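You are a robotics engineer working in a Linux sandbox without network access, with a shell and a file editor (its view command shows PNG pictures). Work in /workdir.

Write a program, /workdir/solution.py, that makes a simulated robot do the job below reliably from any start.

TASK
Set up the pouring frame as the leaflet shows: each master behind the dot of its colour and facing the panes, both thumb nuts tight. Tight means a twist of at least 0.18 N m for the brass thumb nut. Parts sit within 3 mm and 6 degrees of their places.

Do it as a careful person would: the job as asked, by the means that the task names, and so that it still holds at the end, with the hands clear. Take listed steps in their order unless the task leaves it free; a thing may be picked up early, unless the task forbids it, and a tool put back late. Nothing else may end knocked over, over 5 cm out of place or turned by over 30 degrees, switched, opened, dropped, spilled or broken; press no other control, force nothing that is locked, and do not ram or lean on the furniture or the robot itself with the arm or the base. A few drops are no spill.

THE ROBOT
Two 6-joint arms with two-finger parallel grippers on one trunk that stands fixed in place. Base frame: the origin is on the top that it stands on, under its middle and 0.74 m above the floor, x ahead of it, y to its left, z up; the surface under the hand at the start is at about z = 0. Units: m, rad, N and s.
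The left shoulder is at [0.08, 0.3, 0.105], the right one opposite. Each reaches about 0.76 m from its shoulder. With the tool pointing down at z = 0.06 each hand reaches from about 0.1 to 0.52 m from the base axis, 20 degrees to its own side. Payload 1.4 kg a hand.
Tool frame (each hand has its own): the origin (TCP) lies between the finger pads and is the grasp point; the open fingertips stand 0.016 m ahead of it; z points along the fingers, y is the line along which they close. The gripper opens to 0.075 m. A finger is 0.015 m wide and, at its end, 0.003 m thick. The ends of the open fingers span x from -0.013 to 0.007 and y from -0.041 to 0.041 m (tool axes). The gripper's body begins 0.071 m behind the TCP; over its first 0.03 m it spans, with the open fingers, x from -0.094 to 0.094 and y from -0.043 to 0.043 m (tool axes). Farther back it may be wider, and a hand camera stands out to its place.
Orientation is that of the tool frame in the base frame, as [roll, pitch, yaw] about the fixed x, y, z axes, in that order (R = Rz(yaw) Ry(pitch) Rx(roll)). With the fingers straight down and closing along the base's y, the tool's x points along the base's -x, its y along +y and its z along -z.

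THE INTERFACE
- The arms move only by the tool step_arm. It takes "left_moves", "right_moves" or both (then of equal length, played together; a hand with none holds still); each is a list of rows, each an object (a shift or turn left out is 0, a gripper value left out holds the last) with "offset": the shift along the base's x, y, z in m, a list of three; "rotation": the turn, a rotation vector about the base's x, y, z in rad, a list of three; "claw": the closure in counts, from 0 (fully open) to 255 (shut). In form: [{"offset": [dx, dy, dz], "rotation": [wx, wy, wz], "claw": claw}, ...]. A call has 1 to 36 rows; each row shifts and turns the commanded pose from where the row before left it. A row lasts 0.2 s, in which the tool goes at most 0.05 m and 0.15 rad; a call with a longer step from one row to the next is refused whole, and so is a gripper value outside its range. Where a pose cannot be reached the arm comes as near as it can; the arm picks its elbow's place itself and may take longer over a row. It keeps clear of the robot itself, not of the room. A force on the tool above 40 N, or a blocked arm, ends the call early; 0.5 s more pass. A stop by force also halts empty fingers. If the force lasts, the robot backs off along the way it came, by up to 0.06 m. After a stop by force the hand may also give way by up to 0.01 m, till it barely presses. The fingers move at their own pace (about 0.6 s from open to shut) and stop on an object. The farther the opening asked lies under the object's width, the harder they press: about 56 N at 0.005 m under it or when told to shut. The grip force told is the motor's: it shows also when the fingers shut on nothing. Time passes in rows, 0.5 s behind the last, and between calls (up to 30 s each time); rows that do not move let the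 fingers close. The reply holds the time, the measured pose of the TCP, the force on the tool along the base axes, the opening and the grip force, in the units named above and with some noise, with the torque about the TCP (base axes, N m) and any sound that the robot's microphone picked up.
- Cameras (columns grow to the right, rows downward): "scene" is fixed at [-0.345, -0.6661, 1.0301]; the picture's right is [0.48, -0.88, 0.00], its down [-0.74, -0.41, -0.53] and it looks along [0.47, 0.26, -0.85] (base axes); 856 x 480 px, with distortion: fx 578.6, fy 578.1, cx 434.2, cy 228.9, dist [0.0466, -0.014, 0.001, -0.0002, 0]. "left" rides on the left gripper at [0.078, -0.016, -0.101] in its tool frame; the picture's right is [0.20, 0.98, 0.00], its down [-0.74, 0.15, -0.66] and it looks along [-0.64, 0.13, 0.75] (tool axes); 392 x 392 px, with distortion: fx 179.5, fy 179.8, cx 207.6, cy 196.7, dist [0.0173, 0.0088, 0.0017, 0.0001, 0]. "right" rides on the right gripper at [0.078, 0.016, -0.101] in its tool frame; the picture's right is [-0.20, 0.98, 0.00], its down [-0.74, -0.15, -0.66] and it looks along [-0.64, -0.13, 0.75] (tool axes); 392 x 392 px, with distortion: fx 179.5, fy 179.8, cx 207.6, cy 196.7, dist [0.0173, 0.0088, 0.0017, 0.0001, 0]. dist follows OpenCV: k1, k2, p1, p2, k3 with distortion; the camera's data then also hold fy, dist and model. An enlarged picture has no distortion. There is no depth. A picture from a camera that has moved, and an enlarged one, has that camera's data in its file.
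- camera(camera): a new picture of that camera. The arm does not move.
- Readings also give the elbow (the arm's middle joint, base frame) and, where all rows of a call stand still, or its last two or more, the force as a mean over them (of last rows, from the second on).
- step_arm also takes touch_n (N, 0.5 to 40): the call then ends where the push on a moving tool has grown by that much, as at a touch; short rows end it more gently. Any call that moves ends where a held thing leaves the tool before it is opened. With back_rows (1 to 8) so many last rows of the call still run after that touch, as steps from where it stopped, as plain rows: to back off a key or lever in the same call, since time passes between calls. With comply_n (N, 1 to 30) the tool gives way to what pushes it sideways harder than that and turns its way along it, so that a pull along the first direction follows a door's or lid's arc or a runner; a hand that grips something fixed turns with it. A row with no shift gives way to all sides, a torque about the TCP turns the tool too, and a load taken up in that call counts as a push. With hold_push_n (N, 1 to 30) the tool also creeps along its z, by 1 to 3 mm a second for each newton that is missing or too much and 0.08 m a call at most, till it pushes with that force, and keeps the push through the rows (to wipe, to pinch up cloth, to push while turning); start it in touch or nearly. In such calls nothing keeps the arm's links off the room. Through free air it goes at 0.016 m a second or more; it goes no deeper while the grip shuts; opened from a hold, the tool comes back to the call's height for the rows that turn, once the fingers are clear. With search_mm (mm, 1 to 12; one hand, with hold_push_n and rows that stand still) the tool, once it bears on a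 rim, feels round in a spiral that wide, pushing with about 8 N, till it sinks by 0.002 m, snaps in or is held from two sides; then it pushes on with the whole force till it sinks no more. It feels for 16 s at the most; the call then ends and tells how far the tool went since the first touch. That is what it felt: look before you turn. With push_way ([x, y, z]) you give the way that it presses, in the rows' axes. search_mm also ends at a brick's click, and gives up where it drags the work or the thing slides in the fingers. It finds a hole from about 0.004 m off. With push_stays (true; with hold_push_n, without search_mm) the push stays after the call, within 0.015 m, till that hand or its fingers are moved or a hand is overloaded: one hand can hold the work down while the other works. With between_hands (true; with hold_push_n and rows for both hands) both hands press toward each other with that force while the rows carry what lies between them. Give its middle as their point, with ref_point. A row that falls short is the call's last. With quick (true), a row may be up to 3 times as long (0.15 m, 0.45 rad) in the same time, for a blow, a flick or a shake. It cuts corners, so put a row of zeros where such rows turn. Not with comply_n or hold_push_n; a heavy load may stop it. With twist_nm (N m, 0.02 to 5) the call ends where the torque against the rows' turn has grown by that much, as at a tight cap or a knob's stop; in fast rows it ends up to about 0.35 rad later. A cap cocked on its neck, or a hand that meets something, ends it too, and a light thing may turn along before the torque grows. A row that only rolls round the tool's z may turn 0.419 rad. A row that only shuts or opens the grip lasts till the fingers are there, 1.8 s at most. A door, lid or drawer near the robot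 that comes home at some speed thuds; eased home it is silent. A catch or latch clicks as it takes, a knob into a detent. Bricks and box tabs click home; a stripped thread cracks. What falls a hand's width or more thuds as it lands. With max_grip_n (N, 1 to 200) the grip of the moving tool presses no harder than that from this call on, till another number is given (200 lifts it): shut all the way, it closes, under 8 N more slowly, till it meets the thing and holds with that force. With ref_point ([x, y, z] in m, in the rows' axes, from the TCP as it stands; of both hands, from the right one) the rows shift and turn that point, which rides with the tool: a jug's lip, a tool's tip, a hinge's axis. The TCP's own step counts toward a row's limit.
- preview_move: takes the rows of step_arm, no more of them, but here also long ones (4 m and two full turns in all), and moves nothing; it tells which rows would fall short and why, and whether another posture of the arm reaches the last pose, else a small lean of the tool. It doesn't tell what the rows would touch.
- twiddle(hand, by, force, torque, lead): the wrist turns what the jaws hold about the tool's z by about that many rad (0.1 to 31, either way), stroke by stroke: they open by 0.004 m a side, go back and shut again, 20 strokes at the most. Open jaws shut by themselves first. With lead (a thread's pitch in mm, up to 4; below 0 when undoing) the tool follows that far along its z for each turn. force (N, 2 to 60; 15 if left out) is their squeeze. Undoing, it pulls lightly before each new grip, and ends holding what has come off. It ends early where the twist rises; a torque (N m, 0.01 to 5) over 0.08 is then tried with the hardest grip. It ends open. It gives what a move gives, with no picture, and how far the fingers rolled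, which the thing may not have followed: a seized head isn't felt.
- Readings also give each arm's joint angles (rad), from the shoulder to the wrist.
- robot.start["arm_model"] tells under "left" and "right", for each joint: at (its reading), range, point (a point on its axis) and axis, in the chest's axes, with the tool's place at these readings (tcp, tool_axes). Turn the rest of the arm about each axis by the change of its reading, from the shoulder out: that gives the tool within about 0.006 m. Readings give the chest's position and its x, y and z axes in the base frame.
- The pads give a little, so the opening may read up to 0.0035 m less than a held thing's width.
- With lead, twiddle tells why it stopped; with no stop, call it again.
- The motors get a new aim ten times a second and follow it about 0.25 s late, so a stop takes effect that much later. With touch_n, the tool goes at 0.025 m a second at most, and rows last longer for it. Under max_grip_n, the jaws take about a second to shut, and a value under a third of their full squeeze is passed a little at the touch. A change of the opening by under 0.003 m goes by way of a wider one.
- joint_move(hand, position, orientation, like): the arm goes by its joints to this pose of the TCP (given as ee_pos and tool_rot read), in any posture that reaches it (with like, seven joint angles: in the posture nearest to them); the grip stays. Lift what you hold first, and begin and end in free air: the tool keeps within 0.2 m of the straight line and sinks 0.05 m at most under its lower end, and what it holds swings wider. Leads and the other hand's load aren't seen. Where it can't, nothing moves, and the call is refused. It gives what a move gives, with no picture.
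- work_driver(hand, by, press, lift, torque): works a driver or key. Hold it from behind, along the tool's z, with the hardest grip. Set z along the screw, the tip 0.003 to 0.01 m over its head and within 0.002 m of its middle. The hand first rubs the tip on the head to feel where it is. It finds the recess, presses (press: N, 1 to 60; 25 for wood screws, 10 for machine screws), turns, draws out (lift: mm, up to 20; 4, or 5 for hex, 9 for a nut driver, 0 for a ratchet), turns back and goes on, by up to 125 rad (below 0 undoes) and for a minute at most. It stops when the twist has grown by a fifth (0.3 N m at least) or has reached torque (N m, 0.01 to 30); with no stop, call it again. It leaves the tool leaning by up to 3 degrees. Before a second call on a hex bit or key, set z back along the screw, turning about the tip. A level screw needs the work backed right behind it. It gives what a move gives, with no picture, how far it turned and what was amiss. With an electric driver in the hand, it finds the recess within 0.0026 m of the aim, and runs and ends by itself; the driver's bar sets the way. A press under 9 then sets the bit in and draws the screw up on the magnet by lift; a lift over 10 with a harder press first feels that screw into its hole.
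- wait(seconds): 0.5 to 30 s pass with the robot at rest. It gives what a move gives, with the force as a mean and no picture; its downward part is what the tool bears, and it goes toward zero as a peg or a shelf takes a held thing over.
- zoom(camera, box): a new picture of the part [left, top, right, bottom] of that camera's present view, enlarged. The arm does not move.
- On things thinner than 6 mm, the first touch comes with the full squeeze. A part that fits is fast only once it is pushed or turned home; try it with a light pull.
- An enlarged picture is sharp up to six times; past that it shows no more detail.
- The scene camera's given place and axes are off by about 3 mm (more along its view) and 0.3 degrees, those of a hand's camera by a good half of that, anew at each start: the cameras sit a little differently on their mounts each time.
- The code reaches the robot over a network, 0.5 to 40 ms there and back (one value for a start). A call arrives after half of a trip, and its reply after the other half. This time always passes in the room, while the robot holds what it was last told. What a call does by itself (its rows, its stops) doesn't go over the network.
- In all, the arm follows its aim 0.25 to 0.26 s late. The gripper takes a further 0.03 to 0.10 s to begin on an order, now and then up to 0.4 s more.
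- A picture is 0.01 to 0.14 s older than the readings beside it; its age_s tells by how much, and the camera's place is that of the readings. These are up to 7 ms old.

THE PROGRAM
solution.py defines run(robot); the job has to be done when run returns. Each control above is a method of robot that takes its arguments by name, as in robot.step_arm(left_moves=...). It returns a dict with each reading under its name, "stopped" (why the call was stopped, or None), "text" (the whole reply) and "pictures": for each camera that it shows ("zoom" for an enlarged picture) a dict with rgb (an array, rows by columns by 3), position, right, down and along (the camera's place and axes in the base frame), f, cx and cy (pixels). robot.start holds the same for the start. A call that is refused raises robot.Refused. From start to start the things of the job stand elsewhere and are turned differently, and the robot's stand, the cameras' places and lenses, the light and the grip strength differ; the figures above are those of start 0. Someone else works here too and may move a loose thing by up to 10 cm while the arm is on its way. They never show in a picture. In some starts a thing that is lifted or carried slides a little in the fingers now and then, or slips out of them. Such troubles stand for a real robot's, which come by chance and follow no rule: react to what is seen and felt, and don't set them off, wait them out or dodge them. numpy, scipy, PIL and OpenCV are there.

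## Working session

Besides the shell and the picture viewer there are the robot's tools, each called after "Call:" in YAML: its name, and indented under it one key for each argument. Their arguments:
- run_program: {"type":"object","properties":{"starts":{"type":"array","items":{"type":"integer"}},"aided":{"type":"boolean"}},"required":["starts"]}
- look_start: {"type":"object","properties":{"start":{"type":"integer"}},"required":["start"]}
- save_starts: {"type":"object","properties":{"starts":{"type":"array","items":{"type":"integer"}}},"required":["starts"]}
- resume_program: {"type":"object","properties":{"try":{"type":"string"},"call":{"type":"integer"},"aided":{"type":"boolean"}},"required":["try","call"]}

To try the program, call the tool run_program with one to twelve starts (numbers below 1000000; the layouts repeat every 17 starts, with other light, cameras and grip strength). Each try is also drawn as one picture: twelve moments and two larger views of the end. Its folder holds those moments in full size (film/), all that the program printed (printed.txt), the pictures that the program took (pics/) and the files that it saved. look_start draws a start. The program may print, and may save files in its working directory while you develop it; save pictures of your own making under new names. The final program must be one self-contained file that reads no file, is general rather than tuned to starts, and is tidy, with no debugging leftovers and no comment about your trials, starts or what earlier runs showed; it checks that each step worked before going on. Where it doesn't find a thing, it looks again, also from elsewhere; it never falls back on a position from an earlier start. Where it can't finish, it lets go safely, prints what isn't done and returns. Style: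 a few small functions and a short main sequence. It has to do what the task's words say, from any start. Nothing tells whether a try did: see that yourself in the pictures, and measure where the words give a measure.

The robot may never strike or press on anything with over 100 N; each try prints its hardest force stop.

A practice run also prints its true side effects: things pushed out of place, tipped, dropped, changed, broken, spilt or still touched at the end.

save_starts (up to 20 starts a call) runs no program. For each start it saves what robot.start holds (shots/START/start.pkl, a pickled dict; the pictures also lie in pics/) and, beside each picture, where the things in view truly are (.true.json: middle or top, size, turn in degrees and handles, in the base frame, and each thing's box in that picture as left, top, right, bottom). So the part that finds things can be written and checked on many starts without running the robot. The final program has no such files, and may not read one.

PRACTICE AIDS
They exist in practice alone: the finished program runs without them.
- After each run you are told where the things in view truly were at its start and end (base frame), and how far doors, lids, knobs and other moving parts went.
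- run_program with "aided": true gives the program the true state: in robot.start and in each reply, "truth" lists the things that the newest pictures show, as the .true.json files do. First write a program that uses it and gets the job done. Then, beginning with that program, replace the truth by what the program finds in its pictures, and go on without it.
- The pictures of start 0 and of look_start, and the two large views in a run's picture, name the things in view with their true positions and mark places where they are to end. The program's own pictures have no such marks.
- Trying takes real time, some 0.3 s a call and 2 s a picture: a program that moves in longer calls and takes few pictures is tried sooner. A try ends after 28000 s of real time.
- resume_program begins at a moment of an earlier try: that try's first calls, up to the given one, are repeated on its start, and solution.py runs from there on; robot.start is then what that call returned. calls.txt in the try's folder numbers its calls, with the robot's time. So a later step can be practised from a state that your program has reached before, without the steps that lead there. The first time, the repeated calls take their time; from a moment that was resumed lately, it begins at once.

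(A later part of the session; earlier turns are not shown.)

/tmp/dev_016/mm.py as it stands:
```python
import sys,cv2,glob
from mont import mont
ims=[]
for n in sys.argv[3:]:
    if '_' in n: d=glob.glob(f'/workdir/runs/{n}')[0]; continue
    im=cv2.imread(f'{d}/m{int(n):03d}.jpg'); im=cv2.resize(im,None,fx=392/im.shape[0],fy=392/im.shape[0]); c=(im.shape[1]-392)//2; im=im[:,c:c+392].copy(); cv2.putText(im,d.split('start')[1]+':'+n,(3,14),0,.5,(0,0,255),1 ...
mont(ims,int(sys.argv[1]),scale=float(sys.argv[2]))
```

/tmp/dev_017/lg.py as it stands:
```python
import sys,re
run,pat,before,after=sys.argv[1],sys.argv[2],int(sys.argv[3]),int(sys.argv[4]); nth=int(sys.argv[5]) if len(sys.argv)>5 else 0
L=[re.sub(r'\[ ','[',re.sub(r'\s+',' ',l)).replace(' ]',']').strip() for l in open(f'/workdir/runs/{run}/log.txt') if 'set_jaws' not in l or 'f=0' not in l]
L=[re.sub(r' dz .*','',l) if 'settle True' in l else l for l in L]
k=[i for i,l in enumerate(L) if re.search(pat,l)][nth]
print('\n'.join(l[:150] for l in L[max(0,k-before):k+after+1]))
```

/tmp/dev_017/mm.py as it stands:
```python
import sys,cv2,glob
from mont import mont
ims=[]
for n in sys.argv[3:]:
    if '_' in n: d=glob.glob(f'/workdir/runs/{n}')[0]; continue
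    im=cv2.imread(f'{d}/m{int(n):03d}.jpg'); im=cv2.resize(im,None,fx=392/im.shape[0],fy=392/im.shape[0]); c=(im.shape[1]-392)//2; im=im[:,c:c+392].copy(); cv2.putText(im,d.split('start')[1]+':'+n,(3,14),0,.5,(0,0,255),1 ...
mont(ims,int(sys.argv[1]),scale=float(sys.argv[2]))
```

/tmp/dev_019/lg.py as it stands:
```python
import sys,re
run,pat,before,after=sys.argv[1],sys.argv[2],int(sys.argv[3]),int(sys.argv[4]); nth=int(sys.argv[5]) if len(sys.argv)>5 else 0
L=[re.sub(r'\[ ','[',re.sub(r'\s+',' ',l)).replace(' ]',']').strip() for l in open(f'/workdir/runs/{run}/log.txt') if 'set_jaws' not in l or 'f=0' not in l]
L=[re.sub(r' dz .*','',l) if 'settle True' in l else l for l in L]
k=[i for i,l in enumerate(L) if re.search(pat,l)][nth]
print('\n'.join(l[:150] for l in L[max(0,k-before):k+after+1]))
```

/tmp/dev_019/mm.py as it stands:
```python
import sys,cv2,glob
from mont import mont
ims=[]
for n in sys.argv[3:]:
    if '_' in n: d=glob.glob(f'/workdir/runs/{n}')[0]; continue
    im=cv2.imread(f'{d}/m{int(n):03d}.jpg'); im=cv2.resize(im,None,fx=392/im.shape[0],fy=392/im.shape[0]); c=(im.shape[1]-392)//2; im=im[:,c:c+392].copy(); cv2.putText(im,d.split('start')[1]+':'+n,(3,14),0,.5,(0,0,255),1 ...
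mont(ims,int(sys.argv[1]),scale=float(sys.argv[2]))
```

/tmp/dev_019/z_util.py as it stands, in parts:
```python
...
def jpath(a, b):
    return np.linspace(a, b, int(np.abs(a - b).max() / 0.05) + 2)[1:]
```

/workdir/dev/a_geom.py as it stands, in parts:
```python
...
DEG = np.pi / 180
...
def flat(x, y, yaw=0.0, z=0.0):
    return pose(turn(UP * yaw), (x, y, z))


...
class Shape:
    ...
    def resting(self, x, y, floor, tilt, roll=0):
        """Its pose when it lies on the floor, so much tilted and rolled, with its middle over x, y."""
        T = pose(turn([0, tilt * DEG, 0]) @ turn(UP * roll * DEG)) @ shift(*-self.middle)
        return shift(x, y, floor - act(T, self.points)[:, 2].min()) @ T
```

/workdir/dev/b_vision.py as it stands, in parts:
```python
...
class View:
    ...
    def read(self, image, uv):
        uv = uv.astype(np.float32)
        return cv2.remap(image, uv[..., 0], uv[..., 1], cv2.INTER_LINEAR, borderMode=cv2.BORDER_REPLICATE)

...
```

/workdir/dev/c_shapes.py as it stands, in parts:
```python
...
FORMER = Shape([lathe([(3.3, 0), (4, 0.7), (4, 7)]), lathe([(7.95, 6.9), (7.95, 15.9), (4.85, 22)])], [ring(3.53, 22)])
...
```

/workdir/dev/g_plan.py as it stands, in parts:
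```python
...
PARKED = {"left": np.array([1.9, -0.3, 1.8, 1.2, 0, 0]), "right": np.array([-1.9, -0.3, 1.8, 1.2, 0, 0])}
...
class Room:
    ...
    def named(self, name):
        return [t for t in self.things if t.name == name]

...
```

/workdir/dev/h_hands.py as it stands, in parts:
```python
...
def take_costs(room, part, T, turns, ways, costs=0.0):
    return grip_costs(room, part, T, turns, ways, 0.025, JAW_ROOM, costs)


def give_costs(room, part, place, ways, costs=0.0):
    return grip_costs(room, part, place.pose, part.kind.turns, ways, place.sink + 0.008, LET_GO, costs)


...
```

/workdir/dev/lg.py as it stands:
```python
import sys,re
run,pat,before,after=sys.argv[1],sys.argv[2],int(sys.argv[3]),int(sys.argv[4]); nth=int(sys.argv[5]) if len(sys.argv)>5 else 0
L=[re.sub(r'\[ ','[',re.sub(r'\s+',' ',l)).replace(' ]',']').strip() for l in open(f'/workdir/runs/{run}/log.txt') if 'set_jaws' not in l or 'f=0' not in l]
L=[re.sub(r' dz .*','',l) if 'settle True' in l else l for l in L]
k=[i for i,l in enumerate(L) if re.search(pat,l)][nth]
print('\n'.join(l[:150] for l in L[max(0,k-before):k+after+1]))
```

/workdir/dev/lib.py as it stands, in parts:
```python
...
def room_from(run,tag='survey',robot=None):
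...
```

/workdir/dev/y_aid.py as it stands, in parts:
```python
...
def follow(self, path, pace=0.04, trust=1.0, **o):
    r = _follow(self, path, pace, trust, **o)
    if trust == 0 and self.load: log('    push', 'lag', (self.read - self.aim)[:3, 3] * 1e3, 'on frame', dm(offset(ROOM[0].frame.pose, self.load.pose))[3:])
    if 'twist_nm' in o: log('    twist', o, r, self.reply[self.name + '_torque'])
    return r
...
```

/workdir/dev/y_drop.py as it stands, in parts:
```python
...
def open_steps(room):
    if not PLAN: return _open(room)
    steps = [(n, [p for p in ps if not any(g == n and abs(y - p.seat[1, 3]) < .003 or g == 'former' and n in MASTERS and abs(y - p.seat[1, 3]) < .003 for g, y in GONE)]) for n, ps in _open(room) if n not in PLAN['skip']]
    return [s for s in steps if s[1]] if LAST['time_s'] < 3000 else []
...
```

```bash
cd /workdir; python3 dev/lg.py 017_start35 '^!!' 7 22 | cut -c1-130; echo; python3 dev/lg.py 017_start41 '^!!' 5 14 | cut -c1-130; echo; python3 dev/lg.py 021_start11 '^!!' 22 12 | cut -c1-130
```

```text
push lag [1.48 -0.14 4.77] on frame [1.66 -24.93 9.72]
push lag [1.48 -0.24 4.67] on frame [1.67 -25.03 9.63]
#132 right FRAME met 0.91 [0. 0.2 -0.1 1.5 -0.7 0.5] at [314. 79. 18.]
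#133 right FORMER met 0.92 [0. 0.5 0.4 0.1 0.2 -0.1] at [313. 53. 20.]
confirm former true-believed [-0.4 -0.3 0.1] tilt 0 span 22/22.1 at [0. -25. 20.] mytilt 0.5
== former [0.34 -0.44 0.] right lean 22 w 16 at [0. 0. 16.] t 548.3
#134 right FORMER met 0.04 [0. -0. 0. -6. -26.9 0.] at [331. -464. 11.]
!! TROUBLE the former is not where it was seen in pick t 561.9
#135 right FORMER met 0.16 [-0. -0. -0.2 7. -6.6 -0.1] at [366. -311. 26.]
#136 right FORMER met 0.22 tilt 87 at [364. -307. 23.]
#137 right FORMER met 0.23 tilt 50 at [365. -304. 25.]
#138 right FORMER met 0.18 [0. -0. -0.3 -0. 0.1 0.] at [362. -299. 11.]
#139 right FORMER met 0.00 tilt 90 at [371. -291. 8.]
#140 right FORMER met 0.00 tilt 50 at [371. -291. 10.]
#141 right FORMER met 0.26 [-0.1 0. 0.4 0.9 -7.1 -0.7] at [315. -289. 24.]
#142 right FORMER met 0.44 tilt 93 at [317. -282. 22.]
#143 right FORMER met 0.33 tilt 49 at [314. -279. 23.]
#144 right FORMER met 0.31 [-0.1 0. 0. 0.9 -7.1 -0.5] at [316. -284. 10.]
#145 right FORMER met 0.77 tilt 88 at [312. -273. 8.]
#146 right FORMER met 0.43 tilt 52 at [314. -273. 10.]
#147 right FORMER met 0.93 [-0.2 -0.3 0.3 3.1 -2.2 0.4] at [115. -193. 11.]
found frame 1.00 (array([314., 79., 18.]), 0)
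found master board 0.97 (array([283., -182., 6.]), 0)
found divider board 0.82 (array([349., 296., 7.]), 0)
found pane board 0.92 (array([394., -230., 7.]), 0)
found former 0.96 (array([483., -142., 11.]), 0)
found former 0.93 (array([115., -193., 11.]), 0)
found plate 1.00 (array([410., 29., 5.]), 0)
found nut 0.89 (array([263., -404., 8.]), 0)
found nut 0.96 (array([227., -315., 8.]), 0)

push lag [-0.61 -0.05 3.47] on frame [-142.72 -89.92 -1.45]
#239 right NUT met 0.94 [-0.1 0. -0.3 -0.2 0.7 -0.] at [186. -17. 8.]
confirm nut true-believed [142.59 -18.43 103.] tilt 0 span 16/16.0 at [-143. -91. 7.] mytilt 0.1
== nut [0.19 -0.02 -0.] left lean 15 w 26 at [0. 0. 10.] t 1339.4
#240 left NUT met 0.14 [-0. 0. 0. 11.1 -10.7 -0.] at [189. -2. 8.]
!! TROUBLE the nut is not where it was seen in pick t 1368.7
#241 right NUT met 0.92 [0.1 0.1 0.5 1.6 -1.3 -0.6] at [260. -15. 8.]
found frame 1.00 (array([328., 73., 17.]), 0)
found master board 0.96 (array([201., -174., 6.]), 0)
found divider board 0.94 (array([316., 300., 7.]), 0)
found pane board 0.95 (array([418., -198., 7.]), 0)
found nut 0.92 (array([260., -15., 8.]), 0)
look_again t 1393.9
== nut [0.26 -0.02 0.] left lean 22 w 26 at [0. 0. 10.] t 1393.9
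#242 left NUT met 0.86 [-0.1 0. -0.3 -1.6 -0.3 0.2] at [258. -16. 8.]
settle True t=1424 miss [0.3 0. 0.2 -0.1 -0.5 -0.4]
#243 left NUT met 0.73 [0.1 -0. 0. -0.9 -0.6 -0.] at [258. -16. 8.]
settle True t=1425 miss [0.1 -0.1 0.1 0.4 0.2 -0.2]
settle True t=1426 miss [0.1 -0.1 0.1 0.1 -0.3 -0.5]
set_jaws 0.0 -> 24.6 f=58

settle True t=709 miss [-0.1 0. -0.2 0.6 0.2 0.1]
#139 left FRAME met 0.86 [0.1 0.1 0.4 -0.1 0.4 0.4] at [339. 176. 18.]
#140 left copper met 0.78 [1.2 0.3 0.3 0.2 0.8 0.5] at [345. 151. 73.]
locate_load copper true-believed [-0.73 -0.46 0.34] tilt 1 span 47/47.0 at [1. -25. 64.]
settle True t=712 miss [0.1 -0. -0.2 -0.1 0.2 0.2]
push lag [0.23 1. -1.04] on frame [0.47 -24.25 24.42]
push lag [-0.03 0.59 -0.73] on frame [0.1 -24.57 17.26]
push lag [-0.13 0.49 -0.73] on frame [-0. -24.66 17.26]
TRUTH brass sprue former [0.338, 0.155, 0.024] 90 -131.0
TRUTH copper stone master [0.353, 0.142, 0.031] 15 -94.0
TRUTH brass sprue former [0.337, 0.155, 0.024] 90 -131.0
TRUTH copper stone master [0.366, 0.135, 0.019] 85 -125.0
#141 left FRAME met 0.84 [-0.1 0. 0.2 -0.3 -0. -0.1] at [338. 176. 17.]
#142 left copper met 0.14 [-1.3 -9.2 -1. -0.4 -0. -0.5] at [338. 150. 54.]
#143 left FRAME met 0.96 [-0.2 -0.1 -0.1 0.1 -0.7 -0.4] at [339. 175. 17.]
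#144 left copper met 0.17 [3.1 5. 3.3 0.1 -0. 0.1] at [347. 148. 54.]
#145 left FRAME met 0.96 [-0.1 0. 0.3 0.3 0.7 -0.2] at [339. 177. 17.]
#146 left copper met 0.22 [-4.1 -3.2 4.6 -0. 0.2 -0.] at [342. 153. 55.]
#147 left FRAME met 0.97 [-0.2 -0. -0.2 -1.3 -1.9 0.5] at [338. 174. 18.]
#148 left copper met 0.25 [1.4 4.1 4. 0.2 0. 0.1] at [346. 148. 55.]
#149 left FRAME met 0.89 [0. 0. -0.2 -0.4 -0.4 -0.4] at [338. 175. 17.]
#150 left copper met 0.29 [-0.5 4.6 -5.8 0.1 -0.1 0.1] at [346. 150. 54.]
!! TROUBLE the copper is not where it was put in confirm t 749.5
#151 left copper met 0.89 tilt 85 at [370. 134. 14.]
#152 left copper met 0.95 tilt 84 at [369. 134. 17.]
examine t 760.5
#153 left copper met 0.94 [0.2 1.3 0.7 0.7 -0.8 1.2] at [369. 132. 15.]
#154 left copper met 0.81 [-1.4 9.6 0.6 -6.4 0.1 -1.4] at [368. 134. 16.]
#155 left copper met 0.83 [-0.8 -5.8 -0. 4.8 -1.3 0.8] at [368. 133. 15.]
#156 left copper met 0.93 [1.3 -2.5 -0.8 0.5 0.1 -0.4] at [368. 133. 16.]
examine copper met 1 copper true-believed [0.37 -0.61 -0.7] tilt 85 span 17/10.2 at [16. -38. 20.] mytilt 86
check_frame
#157 left FRAME met 0.91 [-0.6 -0.5 -0.2 1. -0.5 -1.6] at [340. 176. 16.]
#158 left silver met 0.62 [-0.3 1.9 3.5 -0.1 -0. 0.] at [333. 250. 48.]
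#159 left FRAME met 0.94 [-0.1 -0.1 -0.1 0.1 -0.9 -0.2] at [339. 175. 17.]
```

```bash
cd /workdir; python3 dev/lg.py 021_start11 '^!!' 44 0 | head -24| cut -c1-130; grep -n 'confirm former\|TRUTH' runs/021_start11/log.txt | head -12 | cut -c1-150; python3 dev/mm.py 4 1 021_start11 137 138 140 142
```

```text
settle True t=670 miss [0.1 0. -0.2 0.8 -0.3 1.3]
set_jaws 0.0 -> 20.9 f=54
#131 left copper met 0.78 [1. 0.3 0.2 0.6 0.7 0.3] at [311. -131. 74.]
locate_load copper true-believed [1.55 -0.66 0.94] tilt 2 span 48/47.1 at [-61. -300. 64.]
put_in frame [0. -25. 22.]
#132 left FRAME met 0.87 [0. 0.2 0.3 0.1 1.1 -0.] at [339. 177. 17.]
#133 left copper met 0.72 [0.9 0.2 0.2 0.4 0.6 0.4] at [343. 147. 95.]
#134 left copper met 0.74 [1.3 -0.1 0.3 0.6 0.8 0.4] at [343. 147. 95.]
locate_load copper true-believed [-0.65 -0.82 0.26] tilt 1 span 47/47.0 at [-2. -29. 86.]
settle True t=686 miss [-0.2 0.3 0.2 -1.2 0.9 -0.8]
#135 left FRAME met 0.88 [0.1 0.1 0.2 -0.6 -0.1 0.1] at [338. 176. 18.]
#136 left copper met 0.78 [1.1 0.4 0.3 0.2 0.7 0.5] at [343. 152. 72.]
locate_load copper true-believed [-0.44 -0.16 0.32] tilt 1 span 47/47.1 at [-1. -23. 63.]
settle True t=692 miss [0.1 0. 0.1 0.3 0.2 0.2]
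push lag [4.06 -2.34 5.15] on frame [4.07 -28.06 30.6]
push lag [8.98 -5.27 6.4] on frame [9.66 -31.88 26.99]
push lag [7.39 -5.24 3.36] on frame [7.68 -31.54 21.37]
push lag [7.39 -5.14 3.36] on frame [7.68 -31.45 21.37]
push lag [1. -0.65 -2.] on frame [0.76 -25.52 40.37]
#137 left FRAME met 0.87 [0. 0.1 0.4 0. 0.7 0.3] at [339. 177. 18.]
#138 left copper met 0.76 [1.1 0.3 0.3 0.4 0.8 0.4] at [345. 149. 73.]
locate_load copper true-believed [-0.76 -0.56 0.45] tilt 1 span 47/47.0 at [0. -27. 64.]
settle True t=709 miss [-0.1 0. -0.2 0.6 0.2 0.1]
#139 left FRAME met 0.86 [0.1 0.1 0.4 -0.1 0.4 0.4] at [339. 176. 18.]
113:  confirm former true-believed [-0.95  0.19  0.08] tilt 0 span 22/22.1 at [ 0. 25. 20.] mytilt 0.7
139:  confirm former true-believed [-1.72 -0.73 -0.14] tilt 0 span 22/22.0 at [ 0. 75. 20.] mytilt 0.3
165:  confirm former true-believed [0.76 0.17 0.05] tilt 0 span 22/22.1 at [ -0. -75.  20.] mytilt 0.3
191:  confirm former true-believed [-0.49 -0.07 -0.09] tilt 0 span 22/22.0 at [  0. -25.  20.] mytilt 0.3
282:  TRUTH brass sprue former [0.338, 0.155, 0.024] 90 -131.0
283:  TRUTH copper stone master [0.353, 0.142, 0.031] 15 -94.0
285:  TRUTH brass sprue former [0.337, 0.155, 0.024] 90 -131.0
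286:  TRUTH copper stone master [0.366, 0.135, 0.019] 85 -125.0
349:  TRUTH brass sprue former [0.338, 0.157, 0.024] 90 -131.0
362:  TRUTH brass sprue former [0.147, -0.025, 0.008] 90 177.0
364:  TRUTH brass sprue former [0.146, -0.024, 0.008] 90 -177.0
368:  confirm former true-believed [ 0.43 -1.56 -1.23] tilt 90 span 19/20.7 at [-217. -176.    9.] mytilt 48.9
```

View /workdir/dev/v/a.jpg

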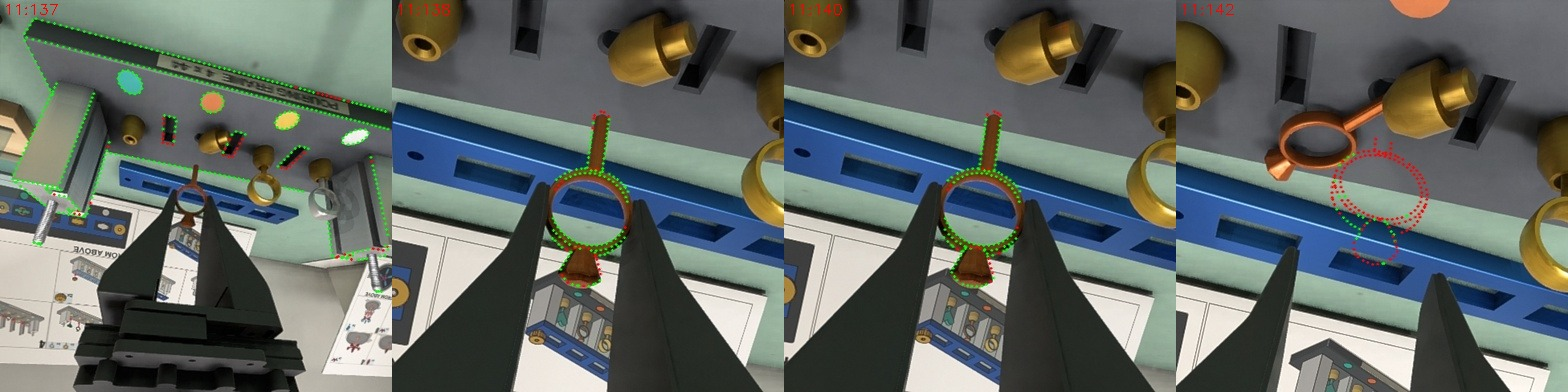

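```bash
cd /workdir; for s in 2 5 8 11 9 4; do echo "== $s"; grep -n '^!!\|detour\|examine [a-z]* met' runs/021_start$s/log.txt | grep -v 'slipped out of the fingers in set_jaws' | sed 's/  */ /g; s/TROUBLE //; s/true-believed//' | cut -c1-125 | head -34; done
```

```text
== 2
308:!! DEV DROP divider [351. 283. 158.] t 778.9
386: examine divider met 1 divider  [-0.42 -0.46 0.52] tilt 90 span 6/6.2 at [-24. -6. 18.] mytilt 90
401: detour cost 175 tilt 90 at [178. -27. 3.]
413:!! there is no room for the hand at the divider in put_in t 928.4
428: detour cost 176 tilt 90 at [176. -78. 3.]
442:!! there is no room for the hand at the divider in put_in t 1000.5
445:!! the divider slipped out of the fingers in empty_hands t 1002.6
524: examine divider met 1 divider  [ 6.82 -98.83 3.85] tilt 90 span 6/29.2 at [-33. 91. 15.] mytilt 104
537:!! no hand can bring the divider to its place in detour t 1124.4
538:!! GAVE UP divider no hand can bring the divider to its place
549:!! DEV DROP divider [371. 357. 159.] t 1149.3
696: examine divider met 0 
1166:!! the divider does not go in in put_in t 1731.3
1212:!! the divider is not where it was seen in pick t 1805.7
1710: examine divider met 0 
1964: examine divider met 1 divider  [-2.09 -0.03 0.54] tilt 90 span 6/5.8 at [-25. -8. 18.] mytilt 90
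1977: detour cost 55 tilt 90 at [ 78. -130. 3.]
2063: detour cost 30 tilt 0 at [356. 395. 3.]
2128:!! the divider board is not where it was seen in put_in t 2397.0
2131:!! there is no room for the hand at the divider in put_in t 2398.2
2134:!! there is no room for the hand at the divider in put_in t 2399.0
2137:!! there is no room for the hand at the divider in put_in t 2399.8
2140:!! there is no room for the hand at the divider in put_in t 2400.5
2141:!! GAVE UP divider there is no room for the hand at the divider
2144:!! there is no room for the hand at the divider in put_in t 2401.3
2236:!! the fingers missed the divider in pick t 2464.3
2385: examine divider met 0 
2457: examine divider met 1 divider  [-0.78 -0.03 0.42] tilt 90 span 6/7.7 at [ 63. 217. 19.] mytilt 91
2471: detour cost 39 tilt 90 at [ 98. -95. 3.]
2527:!! DEV DROP divider [375. 406. 152.] t 2741.4
2694: examine divider met 0 
2796: examine divider met 0 
2961: examine divider met 0 
3294: examine divider met 0 
== 5
309:!! DEV DROP divider [336. 244. 186.] t 686.1
334: examine divider met 0 
412: examine divider met 1 divider  [-2.91 1.1 0.12] tilt 90 span 6/8.2 at [ 51. 239. 3.] mytilt 88
415: detour cost 30 tilt 0 at [ 161. -136. -0.]
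515:!! the divider does not go in in put_in t 1154.6
518:!! there is no room for the hand at the divider in put_in t 1156.3
521:!! there is no room for the hand at the divider in put_in t 1157.7
524:!! there is no room for the hand at the divider in put_in t 1159.1
525:!! GAVE UP divider there is no room for the hand at the divider
528:!! there is no room for the hand at the divider in put_in t 1160.4
543:!! DEV DROP divider [337. 29. 170.] t 1215.0
706: examine divider met 0 
779: examine divider met 1 divider  [-0.99 0.81 0.36] tilt 90 span 6/6.7 at [67. 47. 3.] mytilt 91
854: detour cost 51 tilt 90 at [146. 141. 3.]
868:!! the divider is not where it was seen in pick t 1589.8
1014: examine divider met 0 
1142: examine divider met 1 divider  [ 32.97 133.67 -6.06] tilt 90 span 6/17.3 at [ 33. -86. 9.] mytilt 89
1211:!! no hand can bring the divider to its place in detour t 1911.8
1212:!! GAVE UP divider no hand can bring the divider to its place
1251:!! DEV DROP divider [310. 76. 142.] t 1955.2
1427: examine divider met 0 
1622: examine divider met 1 divider  [ 0.36 -0.17 -2.42] tilt 102 span 24/28.0 at [72. 34. 14.] mytilt 105
1698: detour cost 43 tilt 90 at [143. 96. 3.]
1714:!! the divider is not where it was seen in pick t 2344.1
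1928: examine divider met 0 
2399: examine divider met 1 divider  [98.1 63.04 -2.39] tilt 90 span 6/10.3 at [-32. -15. 5.] mytilt 92
2472:!! no hand can bring the divider to its place in detour t 2938.8
2473:!! GAVE UP divider no hand can bring the divider to its place
2520:!! DEV DROP plate [490. 252. 135.] t 2964.4
== 8
309:!! DEV DROP divider [323. 352. 138.] t 825.1
381:!! DEV DROP divider [368. 236. 141.] t 896.5
644: examine divider met 0 
870: examine divider met 0 
1092: examine divider met 0 
1272: examine divider met 0 
1444: examine divider met 0 
1638: examine divider met 0 
2010: examine divider met 0 
2064: examine divider met 1 divider  [-0.01 -1.06 -0.65] tilt 90 span 6/6.4 at [18. 48. 20.] mytilt 90
2074: detour cost 172 tilt 90 at [138. 40. 3.]
2142:!! no hand can bring the divider to its place in detour t 2266.5
2154:!! no hand can bring the divider to its place in detour t 2274.1
2155:!! GAVE UP divider no hand can bring the divider to its place
2206:!! the fingers missed the divider in pick t 2300.4
2353: examine divider met 1 divider  [ 1.28 -0.28 -1.69] tilt 90 span 6/7.5 at [ 31. 274. 5.] mytilt 89
2362: detour cost 173 tilt 90 at [177. -29. 3.]
2411:!! DEV DROP divider [436. 287. 214.] t 2446.7
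2455: examine divider met 1 divider  [ 1.06 -1.42 -0.27] tilt 90 span 6/6.1 at [103. 101. 13.] mytilt 90
2506: detour cost 169 tilt 90 at [146. -14. 3.]
2580: detour cost 26 tilt 0 at [187. 32. -0.]
2657:!! the divider is not where it was put in confirm t 2700.4
2703: examine divider met 0 
2747: examine divider met 0 
2789: examine divider met 1 divider  [ 0.28 1.15 -2.2 ] tilt 90 span 6/7.9 at [-111. -187. 5.] mytilt 91
2798: detour cost 23 tilt 0 at [114. -41. -0.]
2930:!! the divider is not where it was seen in pick t 2994.7
3048: examine divider met 0 
3260: examine divider met 0 
3570: examine divider met 0 
3774: examine divider met 0 
3908: examine divider met 0 
4010: examine divider met 0 
== 11
297:!! the copper is not where it was put in confirm t 749.5
305: examine copper met 1 copper  [ 0.37 -0.61 -0.7 ] tilt 85 span 17/10.2 at [ 16. -38. 20.] mytilt 86
337: examine former met 1 former  [-2.01 1.89 -0.17] tilt 90 span 20/15.9 at [ -8. -18. 24.] mytilt 90
341: detour cost 27 tilt 50 at [138. -8. 3.]
372:!! the former is not where it was seen in pick t 980.7
382: examine former met 1 former  [-0.84 -1.94 -0.01] tilt 90 span 19/15.8 at [-215. -176. 8.] mytilt 90
386: detour cost 23 tilt 50 at [232. 64. 3.]
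415:!! the former is not where it was seen in pick t 1128.1
427: examine former met 1 former  [-0.39 1.51 -0.27] tilt 90 span 16/15.9 at [-114. -115. 8.] mytilt 90
431: detour cost 23 tilt 50 at [165. 40. 3.]
460:!! the former is not where it was seen in pick t 1277.3
470: examine former met 1 former  [-0.22 0.37 -0.1 ] tilt 90 span 18/15.9 at [-193. -131. 8.] mytilt 90
474: detour cost 22 tilt 50 at [184. -56. 3.]
501:!! the former is not where it was seen in pick t 1441.8
523: examine former met 1 former  [-0.29 -1.76 -0.23] tilt 90 span 20/15.9 at [-178. -230. 8.] mytilt 90
527: detour cost 22 tilt 50 at [232. 64. 3.]
556:!! the former is not where it was seen in pick t 1641.4
568: examine former met 1 former  [-0.11 1.24 -0.25] tilt 90 span 22/15.9 at [-120. -118. 8.] mytilt 90
572: detour cost 23 tilt 50 at [138. -32. 3.]
609:!! the former is not where it was put in confirm t 1797.0
621: examine former met 1 former  [ 0.23 -1.64 -0.13] tilt 90 span 22/16.0 at [-222. -201. 8.] mytilt 89
625: detour cost 21 tilt 50 at [165. 16. 3.]
654:!! the former is not where it was put in confirm t 1945.7
666: examine former met 1 former  [-0.04 0.37 -0.12] tilt 90 span 17/16.0 at [-199. -153. 8.] mytilt 90
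670: detour cost 21 tilt 50 at [165. 88. 3.]
699:!! the former is not where it was put in confirm t 2085.1
711: examine former met 1 former  [ 0.05 0.46 -0.04] tilt 90 span 22/15.9 at [-185. -84. 8.] mytilt 90
715: detour cost 23 tilt 50 at [165. 40. 3.]
745:!! the former is not where it was seen in pick t 2228.2
755: examine former met 1 former  [-0.46 0.21 -0.08] tilt 90 span 19/15.9 at [-199. -131. 8.] mytilt 90
759: detour cost 20 tilt 50 at [ 182. -105. 3.]
785:!! GAVE UP former too many moves
823:!! DEV DROP divider [351. 278. 159.] t 2490.1
842:!! DEV DROP divider [386. 269. 138.] t 2524.8
== 9
195:!! DEV DROP silver [ 351. -201. 146.] t 451.7
929:!! a silver is not found in fit_next t 943.1
930:!! GAVE UP silver a silver is not found
941:!! DEV DROP gold [ 291. -247. 124.] t 1064.5
963: examine gold met 1 gold  [-0.25 -1.99 0.64] tilt 69 span 36/24.0 at [-187. -121. 8.] mytilt 68
967: detour cost 4 tilt 0 at [ 237. -252. 5.]
1006:!! the fingers missed the gold in pick t 1162.5
1037: examine gold met 1 gold  [ 0.25 -0.21 -1.54] tilt 69 span 36/27.3 at [-188. -123. 11.] mytilt 60
1041: detour cost 3 tilt 0 at [ 237. -252. 5.]
1081:!! the fingers missed the gold in pick t 1262.1
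1112: examine gold met 1 gold  [-0.01 -1.77 0.72] tilt 69 span 36/23.9 at [-188. -122. 8.] mytilt 68
1116: detour cost 6 tilt 0 at [ 237. -252. 5.]
1155:!! the fingers missed the gold in pick t 1365.7
1176: examine gold met 1 gold  [-0.13 -1.21 0.61] tilt 69 span 36/24.0 at [-188. -122. 8.] mytilt 68
1180: detour cost 6 tilt 0 at [ 237. -252. 5.]
1219:!! the fingers missed the gold in pick t 1461.9
1220:!! GAVE UP gold the fingers missed the gold
1231:!! DEV DROP copper [ 320. -413. 116.] t 1485.0
1263: examine copper met 1 copper  [-1.07 3.54 1.86] tilt 67 span 41/23.9 at [-144. -402. 9.] mytilt 67
1268: detour cost 43 tilt 86 at [264. -27. 2.]
1364:!! the copper is not where it was put in confirm t 1792.0
1380: examine copper met 1 copper  [-2.8 0.76 -0.62] tilt 86 span 17/10.6 at [ 16. -54. 21.] mytilt 85
1395: detour cost 43 tilt 86 at [130. -59. 2.]
== 4
209:!! DEV DROP gold [315. -1. 125.] t 587.4
291: examine gold met 1 gold  [-0.94 -0.17 -0.18] tilt 69 span 36/24.3 at [-114. -135. 9.] mytilt 67
304: detour cost 5 tilt 0 at [316. -12. 5.]
368:!! DEV DROP copper [370. 130. 113.] t 933.8
505: examine copper met 1 copper  [-0.01 2.25 -2.9 ] tilt 120 span 43/28.9 at [ -8. -18. 31.] mytilt 121
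518: detour cost 39 tilt 86 at [164. -64. 2.]
585:!! DEV DROP teal [364. -39. 157.] t 1295.3
617: examine teal met 1 teal  [-1.29 -1.19 -0.76] tilt 90 span 6/6.7 at [-125. -266. 4.] mytilt 88
620: detour cost 24 tilt 0 at [ 327. -143. 5.]
```

```bash
cd /workdir; cat dev/t9.py dev/fake.py
```

```text
exec(open('/workdir/dev/fake.py').read().split("if __name__")[0])
_nm=next_move
def next_move(room,parts,places):
    t=time.time(); r=_nm(room,parts,places); part,place,arm,grip=r
    c=(take_costs(room,part,part.pose,part.approaches,[grip]))[room.arms.index(arm),0],give_costs(room,part,place,[grip])[room.arms.index(arm),0]
    T=part.pose@best_turn(room,arm,part,part.pose,part.approaches,grip[0],.025,grip[1]+JAW_ROOM)@grip[0]
    U=place.pose@best_turn(room,arm,part,place.pose,part.kind.turns,grip[0],place.sink+.008,grip[1]+LET_GO)@grip[0]
    SEQ.append('%s %.0f>%.0f lean %.0f/%.0f own%.0f c%.0f/%.0f %s %.0fs;'%(arm.name[0],tilt_of(part.pose)/DEG,tilt_of(place.pose)/DEG,180-tilt_of(T)/DEG,180-tilt_of(U)/DEG,grip[2],*c,place.holder.name[:5] if place.holder else '',time.time()-t)); return r
SEQ=[]
for k in map(int,sys.argv[1:]):
    rng=np.random.default_rng(k); s=[0,1,3,4,5,6,7,8,9,10,11,12,14,15,16][k%15]
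    robot,room=world(s); OUT.clear(); SEQ.clear()
    for a in room.arms: a.follow(jpath(a.q,PARKED[a.name]))
    name=['former','gold','divider','nut','copper','former','teal','silver'][k%8]
    for n,seats in leaflet(room):
        if n==name: break
        for p,seat in zip(room.named(n),seats): p.put(seat,room.frame)
    part=room.named(name)[0]; a=part.pose[:3,3]; b=room.frame.pose[:3,3]; part.put(None)
    tilt=rng.choice([t for t in part.kind.rests if t])
    while True:
        p=a+(b-a)*rng.uniform()+rng.normal(0,.04,3); p[2]=0
        T=flat(*p[:2],rng.uniform(0,7))@part.shape.resting(0,0,room.floors(p)[-1]+.0002,tilt)
        if box_gaps(act(T,part.shape.skin)[None],np.zeros(len(part.shape.skin)),[(t.pose,c) for t in room.others() for c in t.shape.boxes]).min()>0 and norm(p)>.09: break
    part.put(T); z=room.floors(p)[-1]
    try:
        for _ in range(5):
            fit_next(room)
            if part.holder is room.frame: break
    except Trouble as e: SEQ.append('XXX %s'%e)
    print(k,name,(p[:2]*1e3).round(),'z%.0f'%(z*1e3),'t%d'%tilt,'OK' if part.holder is room.frame else 'FAIL',*SEQ,*[o for o in OUT if o[0]=='['],flush=True)
# offline check of planning only: perfect robot, no pictures.  args: starts (>=100: jittered variants of start%17... ) or run names
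exec(open('/workdir/dev/lib.py').read())
import json,time,glob,builtins
NAMES={'sprue former':'former','band master':'gold','signet master':'silver','stone master':'copper','heart master':'teal','aluminium divider':'divider','clear pane':'pane','top plate':'plate','thumb nut':'nut'}
class Fake:
    class Refused(Exception): pass
    def __init__(s,start): s.start=start; s.r={k:v for k,v in start.items() if k!='pictures'}; s.r['stopped']=None; s.rows=0; s.hold=.026
    def step_arm(s,**k):
        for h in BASES:
            for row in k.get(h+'_moves',[]):
                s.rows+=1
                assert norm(row.get('offset',0))<=.05 and norm(row.get('rotation',0))<=.15, row
                s.r[h+'_ee_pos']=np.array(s.r[h+'_ee_pos'])+row.get('offset',0)
                s.r[h+'_tool_rot']=(Rotation.from_rotvec(row.get('rotation',[0,0,0]))*Rotation.from_euler('xyz',s.r[h+'_tool_rot'])).as_euler('xyz')
                if 'claw' in row: s.r[h+'_gripper_width']=max(.075*(1-row['claw']/255),s.hold if row['claw']==255 else 0)
        return dict(s.r)
def sight(*a): return True
is_seen=locate=locate_load=look_again=confirm=sight
def lower(arm,goal,e): arm.glide(goal@inv(arm.load.seat)); return True
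def stroke(arm,nut,tools,*a): OUT.append('%s%dx%d'%(arm.name[0].upper(),np.degrees(np.arccos(-tools[0][2,2])),len(tools))); return .1
def height_error(*a): return 0
def watch_load(*a): pass
def bare_spots(room,part):
    r=norm(part.shape.points-part.shape.middle,axis=1).max()+.02
    spots=[p for p in GROUND[::8,::8].reshape(-1,3) if norm(p-MIDDLE)<.25 and norm(p)>.06+r and all((np.abs(act(inv(t.pose),p))[:2]>t.shape.points.max(0)[:2]+r).any() for t in room.others(part) if not t.holder)]
    return sorted(spots,key=lambda p:norm(p-MIDDLE))[:120]
_detour=detour
def detour(*a):
    c,s=_detour(*a); OUT.append('RELAY%.0f'%(tilt_of(s.pose)/DEG)); return c,s
_route=Room.route; OUT=[]
def route(self,arm,goal):
    names=['table','p0','p1','p2','o1','o2','o3','baseL','footL','baseR','footR']+[t.name for t in self.others(arm.load) for _ in t.shape.boxes]+['own']
    try: path,pace=_route(self,arm,goal)
    except Trouble:
        g=self.gaps(arm,np.array([arm.q,goal]),arm.width,arm.load)[0]; OUT.append('FAIL%s%s'%([names[k] for k in g.argmin(1)],g.min(1)*1e3)); raise
    g,b=self.gaps(arm,path,arm.width,arm.load); i,k=np.unravel_index(g.argmin(),g.shape)
    if g.min()<.004: OUT.append('[%s %.0f @%d/%d]'%(names[k],g.min()*1e3,i,len(path)))
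    if b.max()>.03: OUT.append('[back %.0f]'%(b.max()*1e3))
    return path,pace
Room.route=route
_pick=pick
def pick(room,arm,part,grip):
    arm.robot.hold=grip[1]; OUT.append('%s:%s%d'%(part.name[:2],arm.name[0].upper(),np.degrees(np.arccos(-grip[0][2,2])))+('!' if grip[2]>3.9 else '')); _pick(room,arm,part,grip); arm.robot.hold0=grip[1]
def world(s):
    rng=np.random.default_rng(s); jit=s>=17; s%=17
    robot=Fake(pickle.load(open(f'shots/{s}/start.pkl','rb'))); room=Room(robot); tr={}
    for p in room.things: p.put(None)
    for c in ('scene','left','right'):
        for t in json.load(open(f'shots/{s}/pics/000_{c}.true.json'))['things']: tr[(t['name'],*t['centre'])]=t
    W=flat(*rng.normal(0,.012,2)*jit,rng.normal(0,.02)*jit)
    for t in tr.values():
        if 'pouring frame'==t['name']: room.frame.put(W@truth_pose(t))
        for k,n in NAMES.items():
            if k in t['name'] and not t['tilt']: [p for p in room.named(n) if p.seat is None][0].put(W@truth_pose(t,0 if n=='divider' else 90))
    for b,ps,x in (('master board',[room.named(n)[0] for n in MASTERS],-.0242),('divider board',room.named('divider'),0),('pane board',room.named('pane'),0)):
        ok=[p for p in ps if p.seat is not None]
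        if len(ok)<len(ps): ps[2].put(ok[0].pose@inv(ok[1].pose)@ok[0].pose if len(ok)==2 and ok[0].pose[0,3]>ok[1].pose[0,3] else ok[1].pose@inv(ok[0].pose)@ok[1].pose)
        B=room.named(b)[0]; B.put(flat(*np.mean([p.pose[:2,3] for p in ps],0),yaw_of(ps[0].pose))@shift(x))
        for p in ps: p.lodge(inv(B.pose)@p.pose,B)
    if room.named('plate')[0].seat is None: room.named('plate')[0].put(room.frame.pose@shift(.12))
    for p in room.things:
        while p.seat is None:
            q=np.array([rng.uniform(.1,.45),room.frame.pose[1,3]-rng.uniform(.2,.5),0])
            if norm(q-BASES['right'])>.14 and norm(q)>.11 and all((np.abs(act(inv(t.pose),q))[:2]>t.shape.points.max(0)[:2]+.035).any() for t in room.others()): p.put(flat(*q[:2]))
        p.met=1
    room.back=max(act(t.pose,t.shape.points)[:,0].max() for t in room.others() if t.name in SLAB_TINTS)+.02; room.dots=['silver','gold','copper','teal']
    for a in room.arms:
        if jit: a.truth.adopt(rng.normal(0,.7,len(a.truth.SIZES))*np.r_[np.ones(12),.1,.1,.3,np.ones(6)])
    return robot,room
if __name__=='__main__':
  for s in sys.argv[1:]:
    if '_' in s: room=room_from(s,robot=Fake); robot=room.scene.robot
    else: robot,room=world(int(s))
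    for a in room.arms: a.follow(jpath(a.q,PARKED[a.name]))
    t0=time.time(); OUT.clear()
    def persist(room,step,*a): return step(room,*a)
    try:
        assemble(room)
        for n in room.named('nut'): tighten(room,n)
    except Trouble as e: OUT.append('XXX(%s)'%e)
    print(s,*[o for i,o in enumerate(OUT) if o!=OUT[i-1] or ':' in o],'%.0fs'%(time.time()-t0),flush=True)
```

```bash
cd /workdir; cat > dev/t11.py <<'E'
exec(open('/workdir/dev/fake.py').read().split("if __name__")[0])
def show(c,ways):
    out={}
    for a in range(2):
        for (T,w,own),k in zip(ways,c[a]):
            if np.isfinite(k):
                ang=np.degrees(np.arccos(-T[2,2])); side='+' if T[2,0]>0 else '-'
                key='%s%.0f%s/%.0f'%('LR'[a],ang,side,w*1e3); out[key]=min(out.get(key,99),round(k))
    return out
for run in sys.argv[1:]:
    room=room_from(run,robot=Fake)
    for a in room.arms: a.follow(jpath(a.q,PARKED[a.name]))
    part=room.named('former')[0]; ways=part.kind.rescues
    print(run)
    if part.fallen: print(' as is',show(take_costs(room,part,part.pose,part.kind.turns,ways),ways))
    for yaw in (0,90,180,270):
        T=flat(.2,0,yaw*DEG)@FORMER.resting(0,0,0,90)
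        print(' lying',yaw,{k:v for k,v in show(take_costs(room,part,T,part.kind.turns,ways),ways).items() if int(k[1:].split('+')[0].split('-')[0])<70})
    for p in open_steps(room)[0][1]: print(' give',{k:v for k,v in show(give_costs(room,part,p,ways),ways).items() if int(k[1:].split('+')[0].split('-')[0])>25})
E
python3 dev/t11.py 021_start1 021_start7
```

```text
021_start1
 as is {}
 lying 0 {}
 lying 90 {'L45+/16': 8, 'L52+/16': 6, 'L60+/16': 5, 'L67+/16': 4, 'R67-/16': 13}
 lying 180 {'L67-/16': 8, 'R67-/16': 9}
 lying 270 {'L67-/16': 14, 'R45+/16': 8, 'R52+/16': 7, 'R60+/16': 5, 'R67+/16': 4}
 give {'L30+/16': 9, 'L38+/16': 11, 'L38-/16': 19, 'L45+/16': 19, 'L45-/16': 13, 'L52-/16': 12, 'R30+/16': 9, 'R38+/16': 11, 'R38-/16': 11, 'R45-/16': 10, 'R52-/16': 12}
 give {'L30+/16': 8, 'L30-/16': 8, 'L38+/16': 10, 'L38-/16': 8, 'L45+/16': 18, 'L45-/16': 9, 'L52-/16': 11, 'R30+/16': 8, 'R30-/16': 8, 'R38+/16': 10, 'R38-/16': 8, 'R45+/16': 16, 'R45-/16': 9, 'R52-/16': 11}
 give {'L30+/16': 9, 'L30-/16': 8, 'L38+/16': 10, 'L38-/16': 8, 'L45+/16': 16, 'L45-/16': 9, 'L52-/16': 11, 'R30+/16': 8, 'R30-/16': 8, 'R38+/16': 10, 'R38-/16': 8, 'R45+/16': 16, 'R45-/16': 9, 'R52-/16': 11}
 give {'L30+/16': 9, 'L38+/16': 12, 'L38-/16': 11, 'L45-/16': 10, 'L52-/16': 12, 'R30+/16': 10, 'R38+/16': 11, 'R45+/16': 18, 'R52-/16': 20}
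021_start7
 lying 0 {}
 lying 90 {'L45+/16': 8, 'L52+/16': 6, 'L60+/16': 5, 'L67+/16': 4, 'R67-/16': 14}
 lying 180 {'L67-/16': 8, 'R67-/16': 8}
 lying 270 {'R52+/16': 18, 'R60+/16': 8, 'R67+/16': 4}
 give {'L30+/16': 9, 'L38+/16': 11, 'L45+/16': 19, 'L45-/16': 14, 'L52-/16': 12, 'R30+/16': 10, 'R38+/16': 12, 'R38-/16': 11, 'R45-/16': 10, 'R52-/16': 12}
 give {'L30+/16': 8, 'L30-/16': 8, 'L38+/16': 10, 'L38-/16': 8, 'L45+/16': 16, 'L45-/16': 9, 'L52-/16': 11, 'R30+/16': 8, 'R30-/16': 8, 'R38+/16': 10, 'R38-/16': 8, 'R45+/16': 16, 'R45-/16': 9, 'R52-/16': 11}
 give {'L30+/16': 9, 'L30-/16': 8, 'L38+/16': 10, 'L38-/16': 8, 'L45+/16': 16, 'L45-/16': 9, 'L52-/16': 11, 'R30+/16': 8, 'R30-/16': 8, 'R38+/16': 10, 'R38-/16': 8, 'R45+/16': 16, 'R45-/16': 9, 'R52-/16': 11}
 give {'L30+/16': 9, 'L38+/16': 12, 'L38-/16': 11, 'L45-/16': 10, 'L52-/16': 12, 'R30+/16': 10, 'R38+/16': 11, 'R45+/16': 18, 'R45-/16': 21, 'R52-/16': 18}
```

```bash
cd /workdir; python3 dev/lg.py 021_start9 '^!! TROUBLE the fingers missed the gold' 12 0 | cut -c1-140; python3 dev/lg.py 021_start9 '^!! TROUBLE the fingers missed the gold' 12 0 2| cut -c1-140; echo; python3 dev/lg.py 021_start1 'no hand can bring the gold' 32 0 | grep -v 'FRAME\|met 0.[0-6]' | cut -c1-140; echo;  python3 dev/lg.py 021_start7 'copper is not where it was put' 64 0 | grep -v 'FRAME\|met 0.[0-6]\|settle True' | cut -c1-140
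```

```text
settle False t=1145 miss [-0.4 0.3 -0.8 -2. 2.4 23.3] dz +23.4 +23.3 +23.3 +23.3 +23.3 +23.3 +23.3 +23.3 +23.3 +23.3
NOTE {'right hand out of reach, approached as far as the arm can': "row 1 (row 1: the arm would meet the robot's body; short by 0.014 m and 
NOTE {'right hand out of reach, approached as far as the arm can': "row 1 (row 1: the arm would meet the robot's body; short by 0.013 m and 
NOTE {'right hand out of reach, approached as far as the arm can': "row 1 (row 1: the arm would meet the robot's body; short by 0.014 m and 
NOTE {'right hand out of reach, approached as far as the arm can': "row 1 (row 1: the arm would meet the robot's body; short by 0.013 m and 
NOTE {'right hand out of reach, approached as far as the arm can': "row 1 (row 1: the arm would meet the robot's body; short by 0.013 m and 
NOTE {'right hand out of reach, approached as far as the arm can': "row 1 (row 1: the arm would meet the robot's body; short by 0.014 m and 
NOTE {'right hand out of reach, approached as far as the arm can': "row 1 (row 1: the arm would meet the robot's body; short by 0.012 m and 
NOTE {'right hand out of reach, approached as far as the arm can': "row 1 (row 1: the arm would meet the robot's body; short by 0.014 m and 
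NOTE {'right hand out of reach, approached as far as the arm can': "row 1 (row 1: the arm would meet the robot's body; short by 0.014 m and 
NOTE {'right hand out of reach, approached as far as the arm can': "row 1 (row 1: the arm would meet the robot's body; short by 0.013 m and 
settle False t=1152 miss [-0.4 0.3 -0.9 -2. 2.4 45.] dz +45.1 +45.1 +45.1 +45.1 +45.1 +45.1 +45.1 +45.0 +45.0 +45.0
!! TROUBLE the fingers missed the gold in pick t 1162.5
settle False t=1345 miss [-0.3 -0.2 -0.5 1.7 2.9 44.1] dz +44.2 +44.2 +44.2 +44.2 +44.2 +44.2 +44.2 +44.1 +44.1 +44.1
NOTE {'right hand out of reach, approached as far as the arm can': "row 1 (row 1: the arm would meet the robot's body; short by 0.01 m and 0
NOTE {'right hand out of reach, approached as far as the arm can': "row 1 (row 1: the arm would meet the robot's body; short by 0.011 m and 
NOTE {'right hand out of reach, approached as far as the arm can': "row 1 (row 1: the arm would meet the robot's body; short by 0.011 m and 
NOTE {'right hand out of reach, approached as far as the arm can': "row 1 (row 1: the arm would meet the robot's body; short by 0.01 m and 0
NOTE {'right hand out of reach, approached as far as the arm can': "row 1 (row 1: the arm would meet the robot's body; short by 0.011 m and 
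NOTE {'right hand out of reach, approached as far as the arm can': "row 1 (row 1: the arm would meet the robot's body; short by 0.01 m and 0
NOTE {'right hand out of reach, approached as far as the arm can': "row 1 (row 1: the arm would meet the robot's body; short by 0.011 m and 
NOTE {'right hand out of reach, approached as far as the arm can': "row 1 (row 1: the arm would meet the robot's body; short by 0.011 m and 
NOTE {'right hand out of reach, approached as far as the arm can': "row 1 (row 1: the arm would meet the robot's body; short by 0.01 m and 0
NOTE {'right hand out of reach, approached as far as the arm can': "row 1 (row 1: the arm would meet the robot's body; short by 0.011 m and 
settle False t=1352 miss [-0.3 -0.2 -0.5 1.7 2.9 65.5] dz +65.5 +65.5 +65.5 +65.5 +65.5 +65.5 +65.5 +65.5 +65.5 +65.5
!! TROUBLE the fingers missed the gold in pick t 1365.7

NOTE {'heard': 'thud'}
!! TROUBLE the gold slipped out of the fingers in set_jaws t 595.0
TRUTH gold band master [0.303, -0.083, 0.014] 113 32.0
#124 right MASTER_BOARD met 0.98 [-0.2 0.1 -0.3 1. -1.3 -1.2] at [285. -184. 5.]
#126 right MASTER_BOARD met 0.93 [-0.1 0.2 0.4 -1.2 0.6 0.6] at [284. -183. 7.]
#128 right MASTER_BOARD met 0.91 [-0.2 -0. -0.2 0.6 -0.5 -1.5] at [285. -184. 5.]
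#130 right MASTER_BOARD met 0.99 [0.2 0. 0.4 -0.8 1.4 -1.1] at [285. -182. 5.]
#133 right gold met 0.82 tilt 40 at [289. -83. 14.]
#134 right gold met 0.85 tilt 113 at [290. -84. 12.]
#136 right gold met 0.81 tilt 69 at [289. -83. 13.]
examine t 637.2
#137 right gold met 0.89 [0. -0. -0. -1.3 1. -2.] at [291. -85. 15.]
#138 right gold met 0.83 [0.3 -0. -0.2 2.5 -2.7 -1.2] at [294. -86. 12.]
#139 right gold met 0.77 [0.2 0.5 0.1 -1.9 1.8 1.9] at [291. -85. 13.]
#140 right gold met 0.91 [-0.5 -0.1 -0.1 -1.1 -0.4 0.8] at [291. -83. 13.]
examine gold met 1 gold true-believed [-1.06 -1.75 -1.05] tilt 113 span 37/24.2 at [-3. -167. 15.] mytilt 113
check_frame
#142 left FORMER met 1.00 [0.3 -0.1 -0.3 -0.1 -0.4 -0.1] at [314. 55. 21.]
#144 left FORMER met 1.00 [-0.1 0.1 -0.5 0.2 0.1 0.] at [318. 104. 20.]
#146 left FORMER met 1.00 [-0.1 -0.1 -0.4 -0.1 0.4 0.1] at [309. 3. 20.]
check_frame []
found gold 1.00 (array([291., -83., 12.]), 113)
look_again t 711.9
!! TROUBLE no hand can bring the gold to its place in detour t 737.7

#271 left copper met 0.78 [3.8 -3.2 -3.6 1.6 1.4 0.6] at [137. 80. 51.]
locate_load copper true-believed [0.1 1.08 0.12] tilt 87 span 13/10.3 at [-198. -2. 50.]
#272 left copper met 0.73 [-0.5 -1.4 -3.8 0.7 -0.6 0.7] at [137. 80. 14.]
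#273 left copper met 0.77 [3.8 -3.6 -4.3 1.5 1.7 0.6] at [137. 80. 13.]
locate_load copper true-believed [0. 0.72 0.02] tilt 87 span 14/10.3 at [-198. -2. 12.]
push lag [-0.05 -0.98 3.89] on frame [-212.36 -21.4 1.78]
push lag [-0.05 -0.98 3.89] on frame [-212.36 -21.4 1.78]
TRUTH copper stone master [0.124, 0.075, 0.004] 86 148.0
confirm copper true-believed [0.03 0.08 1.94] tilt 86 span 17/13.2 at [-198. -1. 2.] mytilt 82.1
== copper [0.12 0.05 -0.] left lean 52 w 22 at [5. 0. 27.] t 1887.4
#276 left copper met 0.80 [3.4 0.9 0.4 0.2 2.5 -0.3] at [137. 80. 5.]
#277 left copper met 0.80 [-0.7 1.7 0. -0.5 -0.8 -0.1] at [137. 80. 5.]
set_jaws 0.0 -> 21.0 f=58
#278 left copper met 0.86 [0.4 1.4 -0.1 -0.9 -0.2 0.1] at [137. 81. 47.]
locate_load copper true-believed [-0.08 1.13 0.82] tilt 86 span 17/16.1 at [-198. -1. 44.]
put_in frame [0. -25. 22.]
#281 left copper met 0.70 [0.3 2.8 0.5 -2.1 -0.3 -0.1] at [328. 46. 98.]
locate_load copper true-believed [-2.1 -0.02 0.64] tilt 8 span 49/47.0 at [-1. -26. 88.]
#283 left copper met 0.71 [0.2 2.1 0. -1.7 -0.3 -0.1] at [329. 46. 73.]
#284 left copper met 0.71 [-0.2 4.3 -0.2 -2.3 -0.4 0.] at [328. 46. 73.]
locate_load copper true-believed [-2.25 0.29 0.48] tilt 7 span 48/47.1 at [-1. -25. 64.]
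push lag [2.03 -1.5 4.98] on frame [2.13 -26.72 30.3]
push lag [4.79 -3.97 9.49] on frame [5.42 -29.66 30.4]
push lag [5.1 -3.46 10.51] on frame [5.76 -28.98 30.18]
push lag [6.61 -3.16 11.66] on frame [7.35 -28.73 30.41]
push lag [1.65 0.17 -1.37] on frame [1.77 -24.61 40.96]
#287 left copper met 0.71 [-0.1 4.1 0.1 -2.2 -0.3 0.] at [331. 47. 74.]
locate_load copper true-believed [-1.71 -0.66 1.56] tilt 8 span 49/47.0 at [3. -24. 64.]
#289 left copper met 0.70 [0.2 2.1 0.1 -1.6 -0.3 -0.1] at [328. 47. 73.]
#290 left copper met 0.71 [0.2 2.3 0. -1.8 -0.3 -0.1] at [328. 47. 73.]
locate_load copper true-believed [-1.36 0.23 -0.37] tilt 8 span 48/47.0 at [-1. -24. 63.]
push lag [1.97 -2.35 5.25] on frame [2.07 -27.6 30.53]
push lag [5.22 -3.73 9.09] on frame [5.91 -29.28 30.26]
push lag [6.14 -5.62 6.8] on frame [6.83 -31.35 26.42]
push lag [-0.95 -3.31 1.48] on frame [-1.26 -29.05 19.37]
push lag [-0.55 -2.81 1.58] on frame [-0.85 -28.51 19.48]
TRUTH copper stone master [0.326, 0.041, 0.027] 105 88.0
!! TROUBLE the copper is not where it was put in confirm t 2006.2
```

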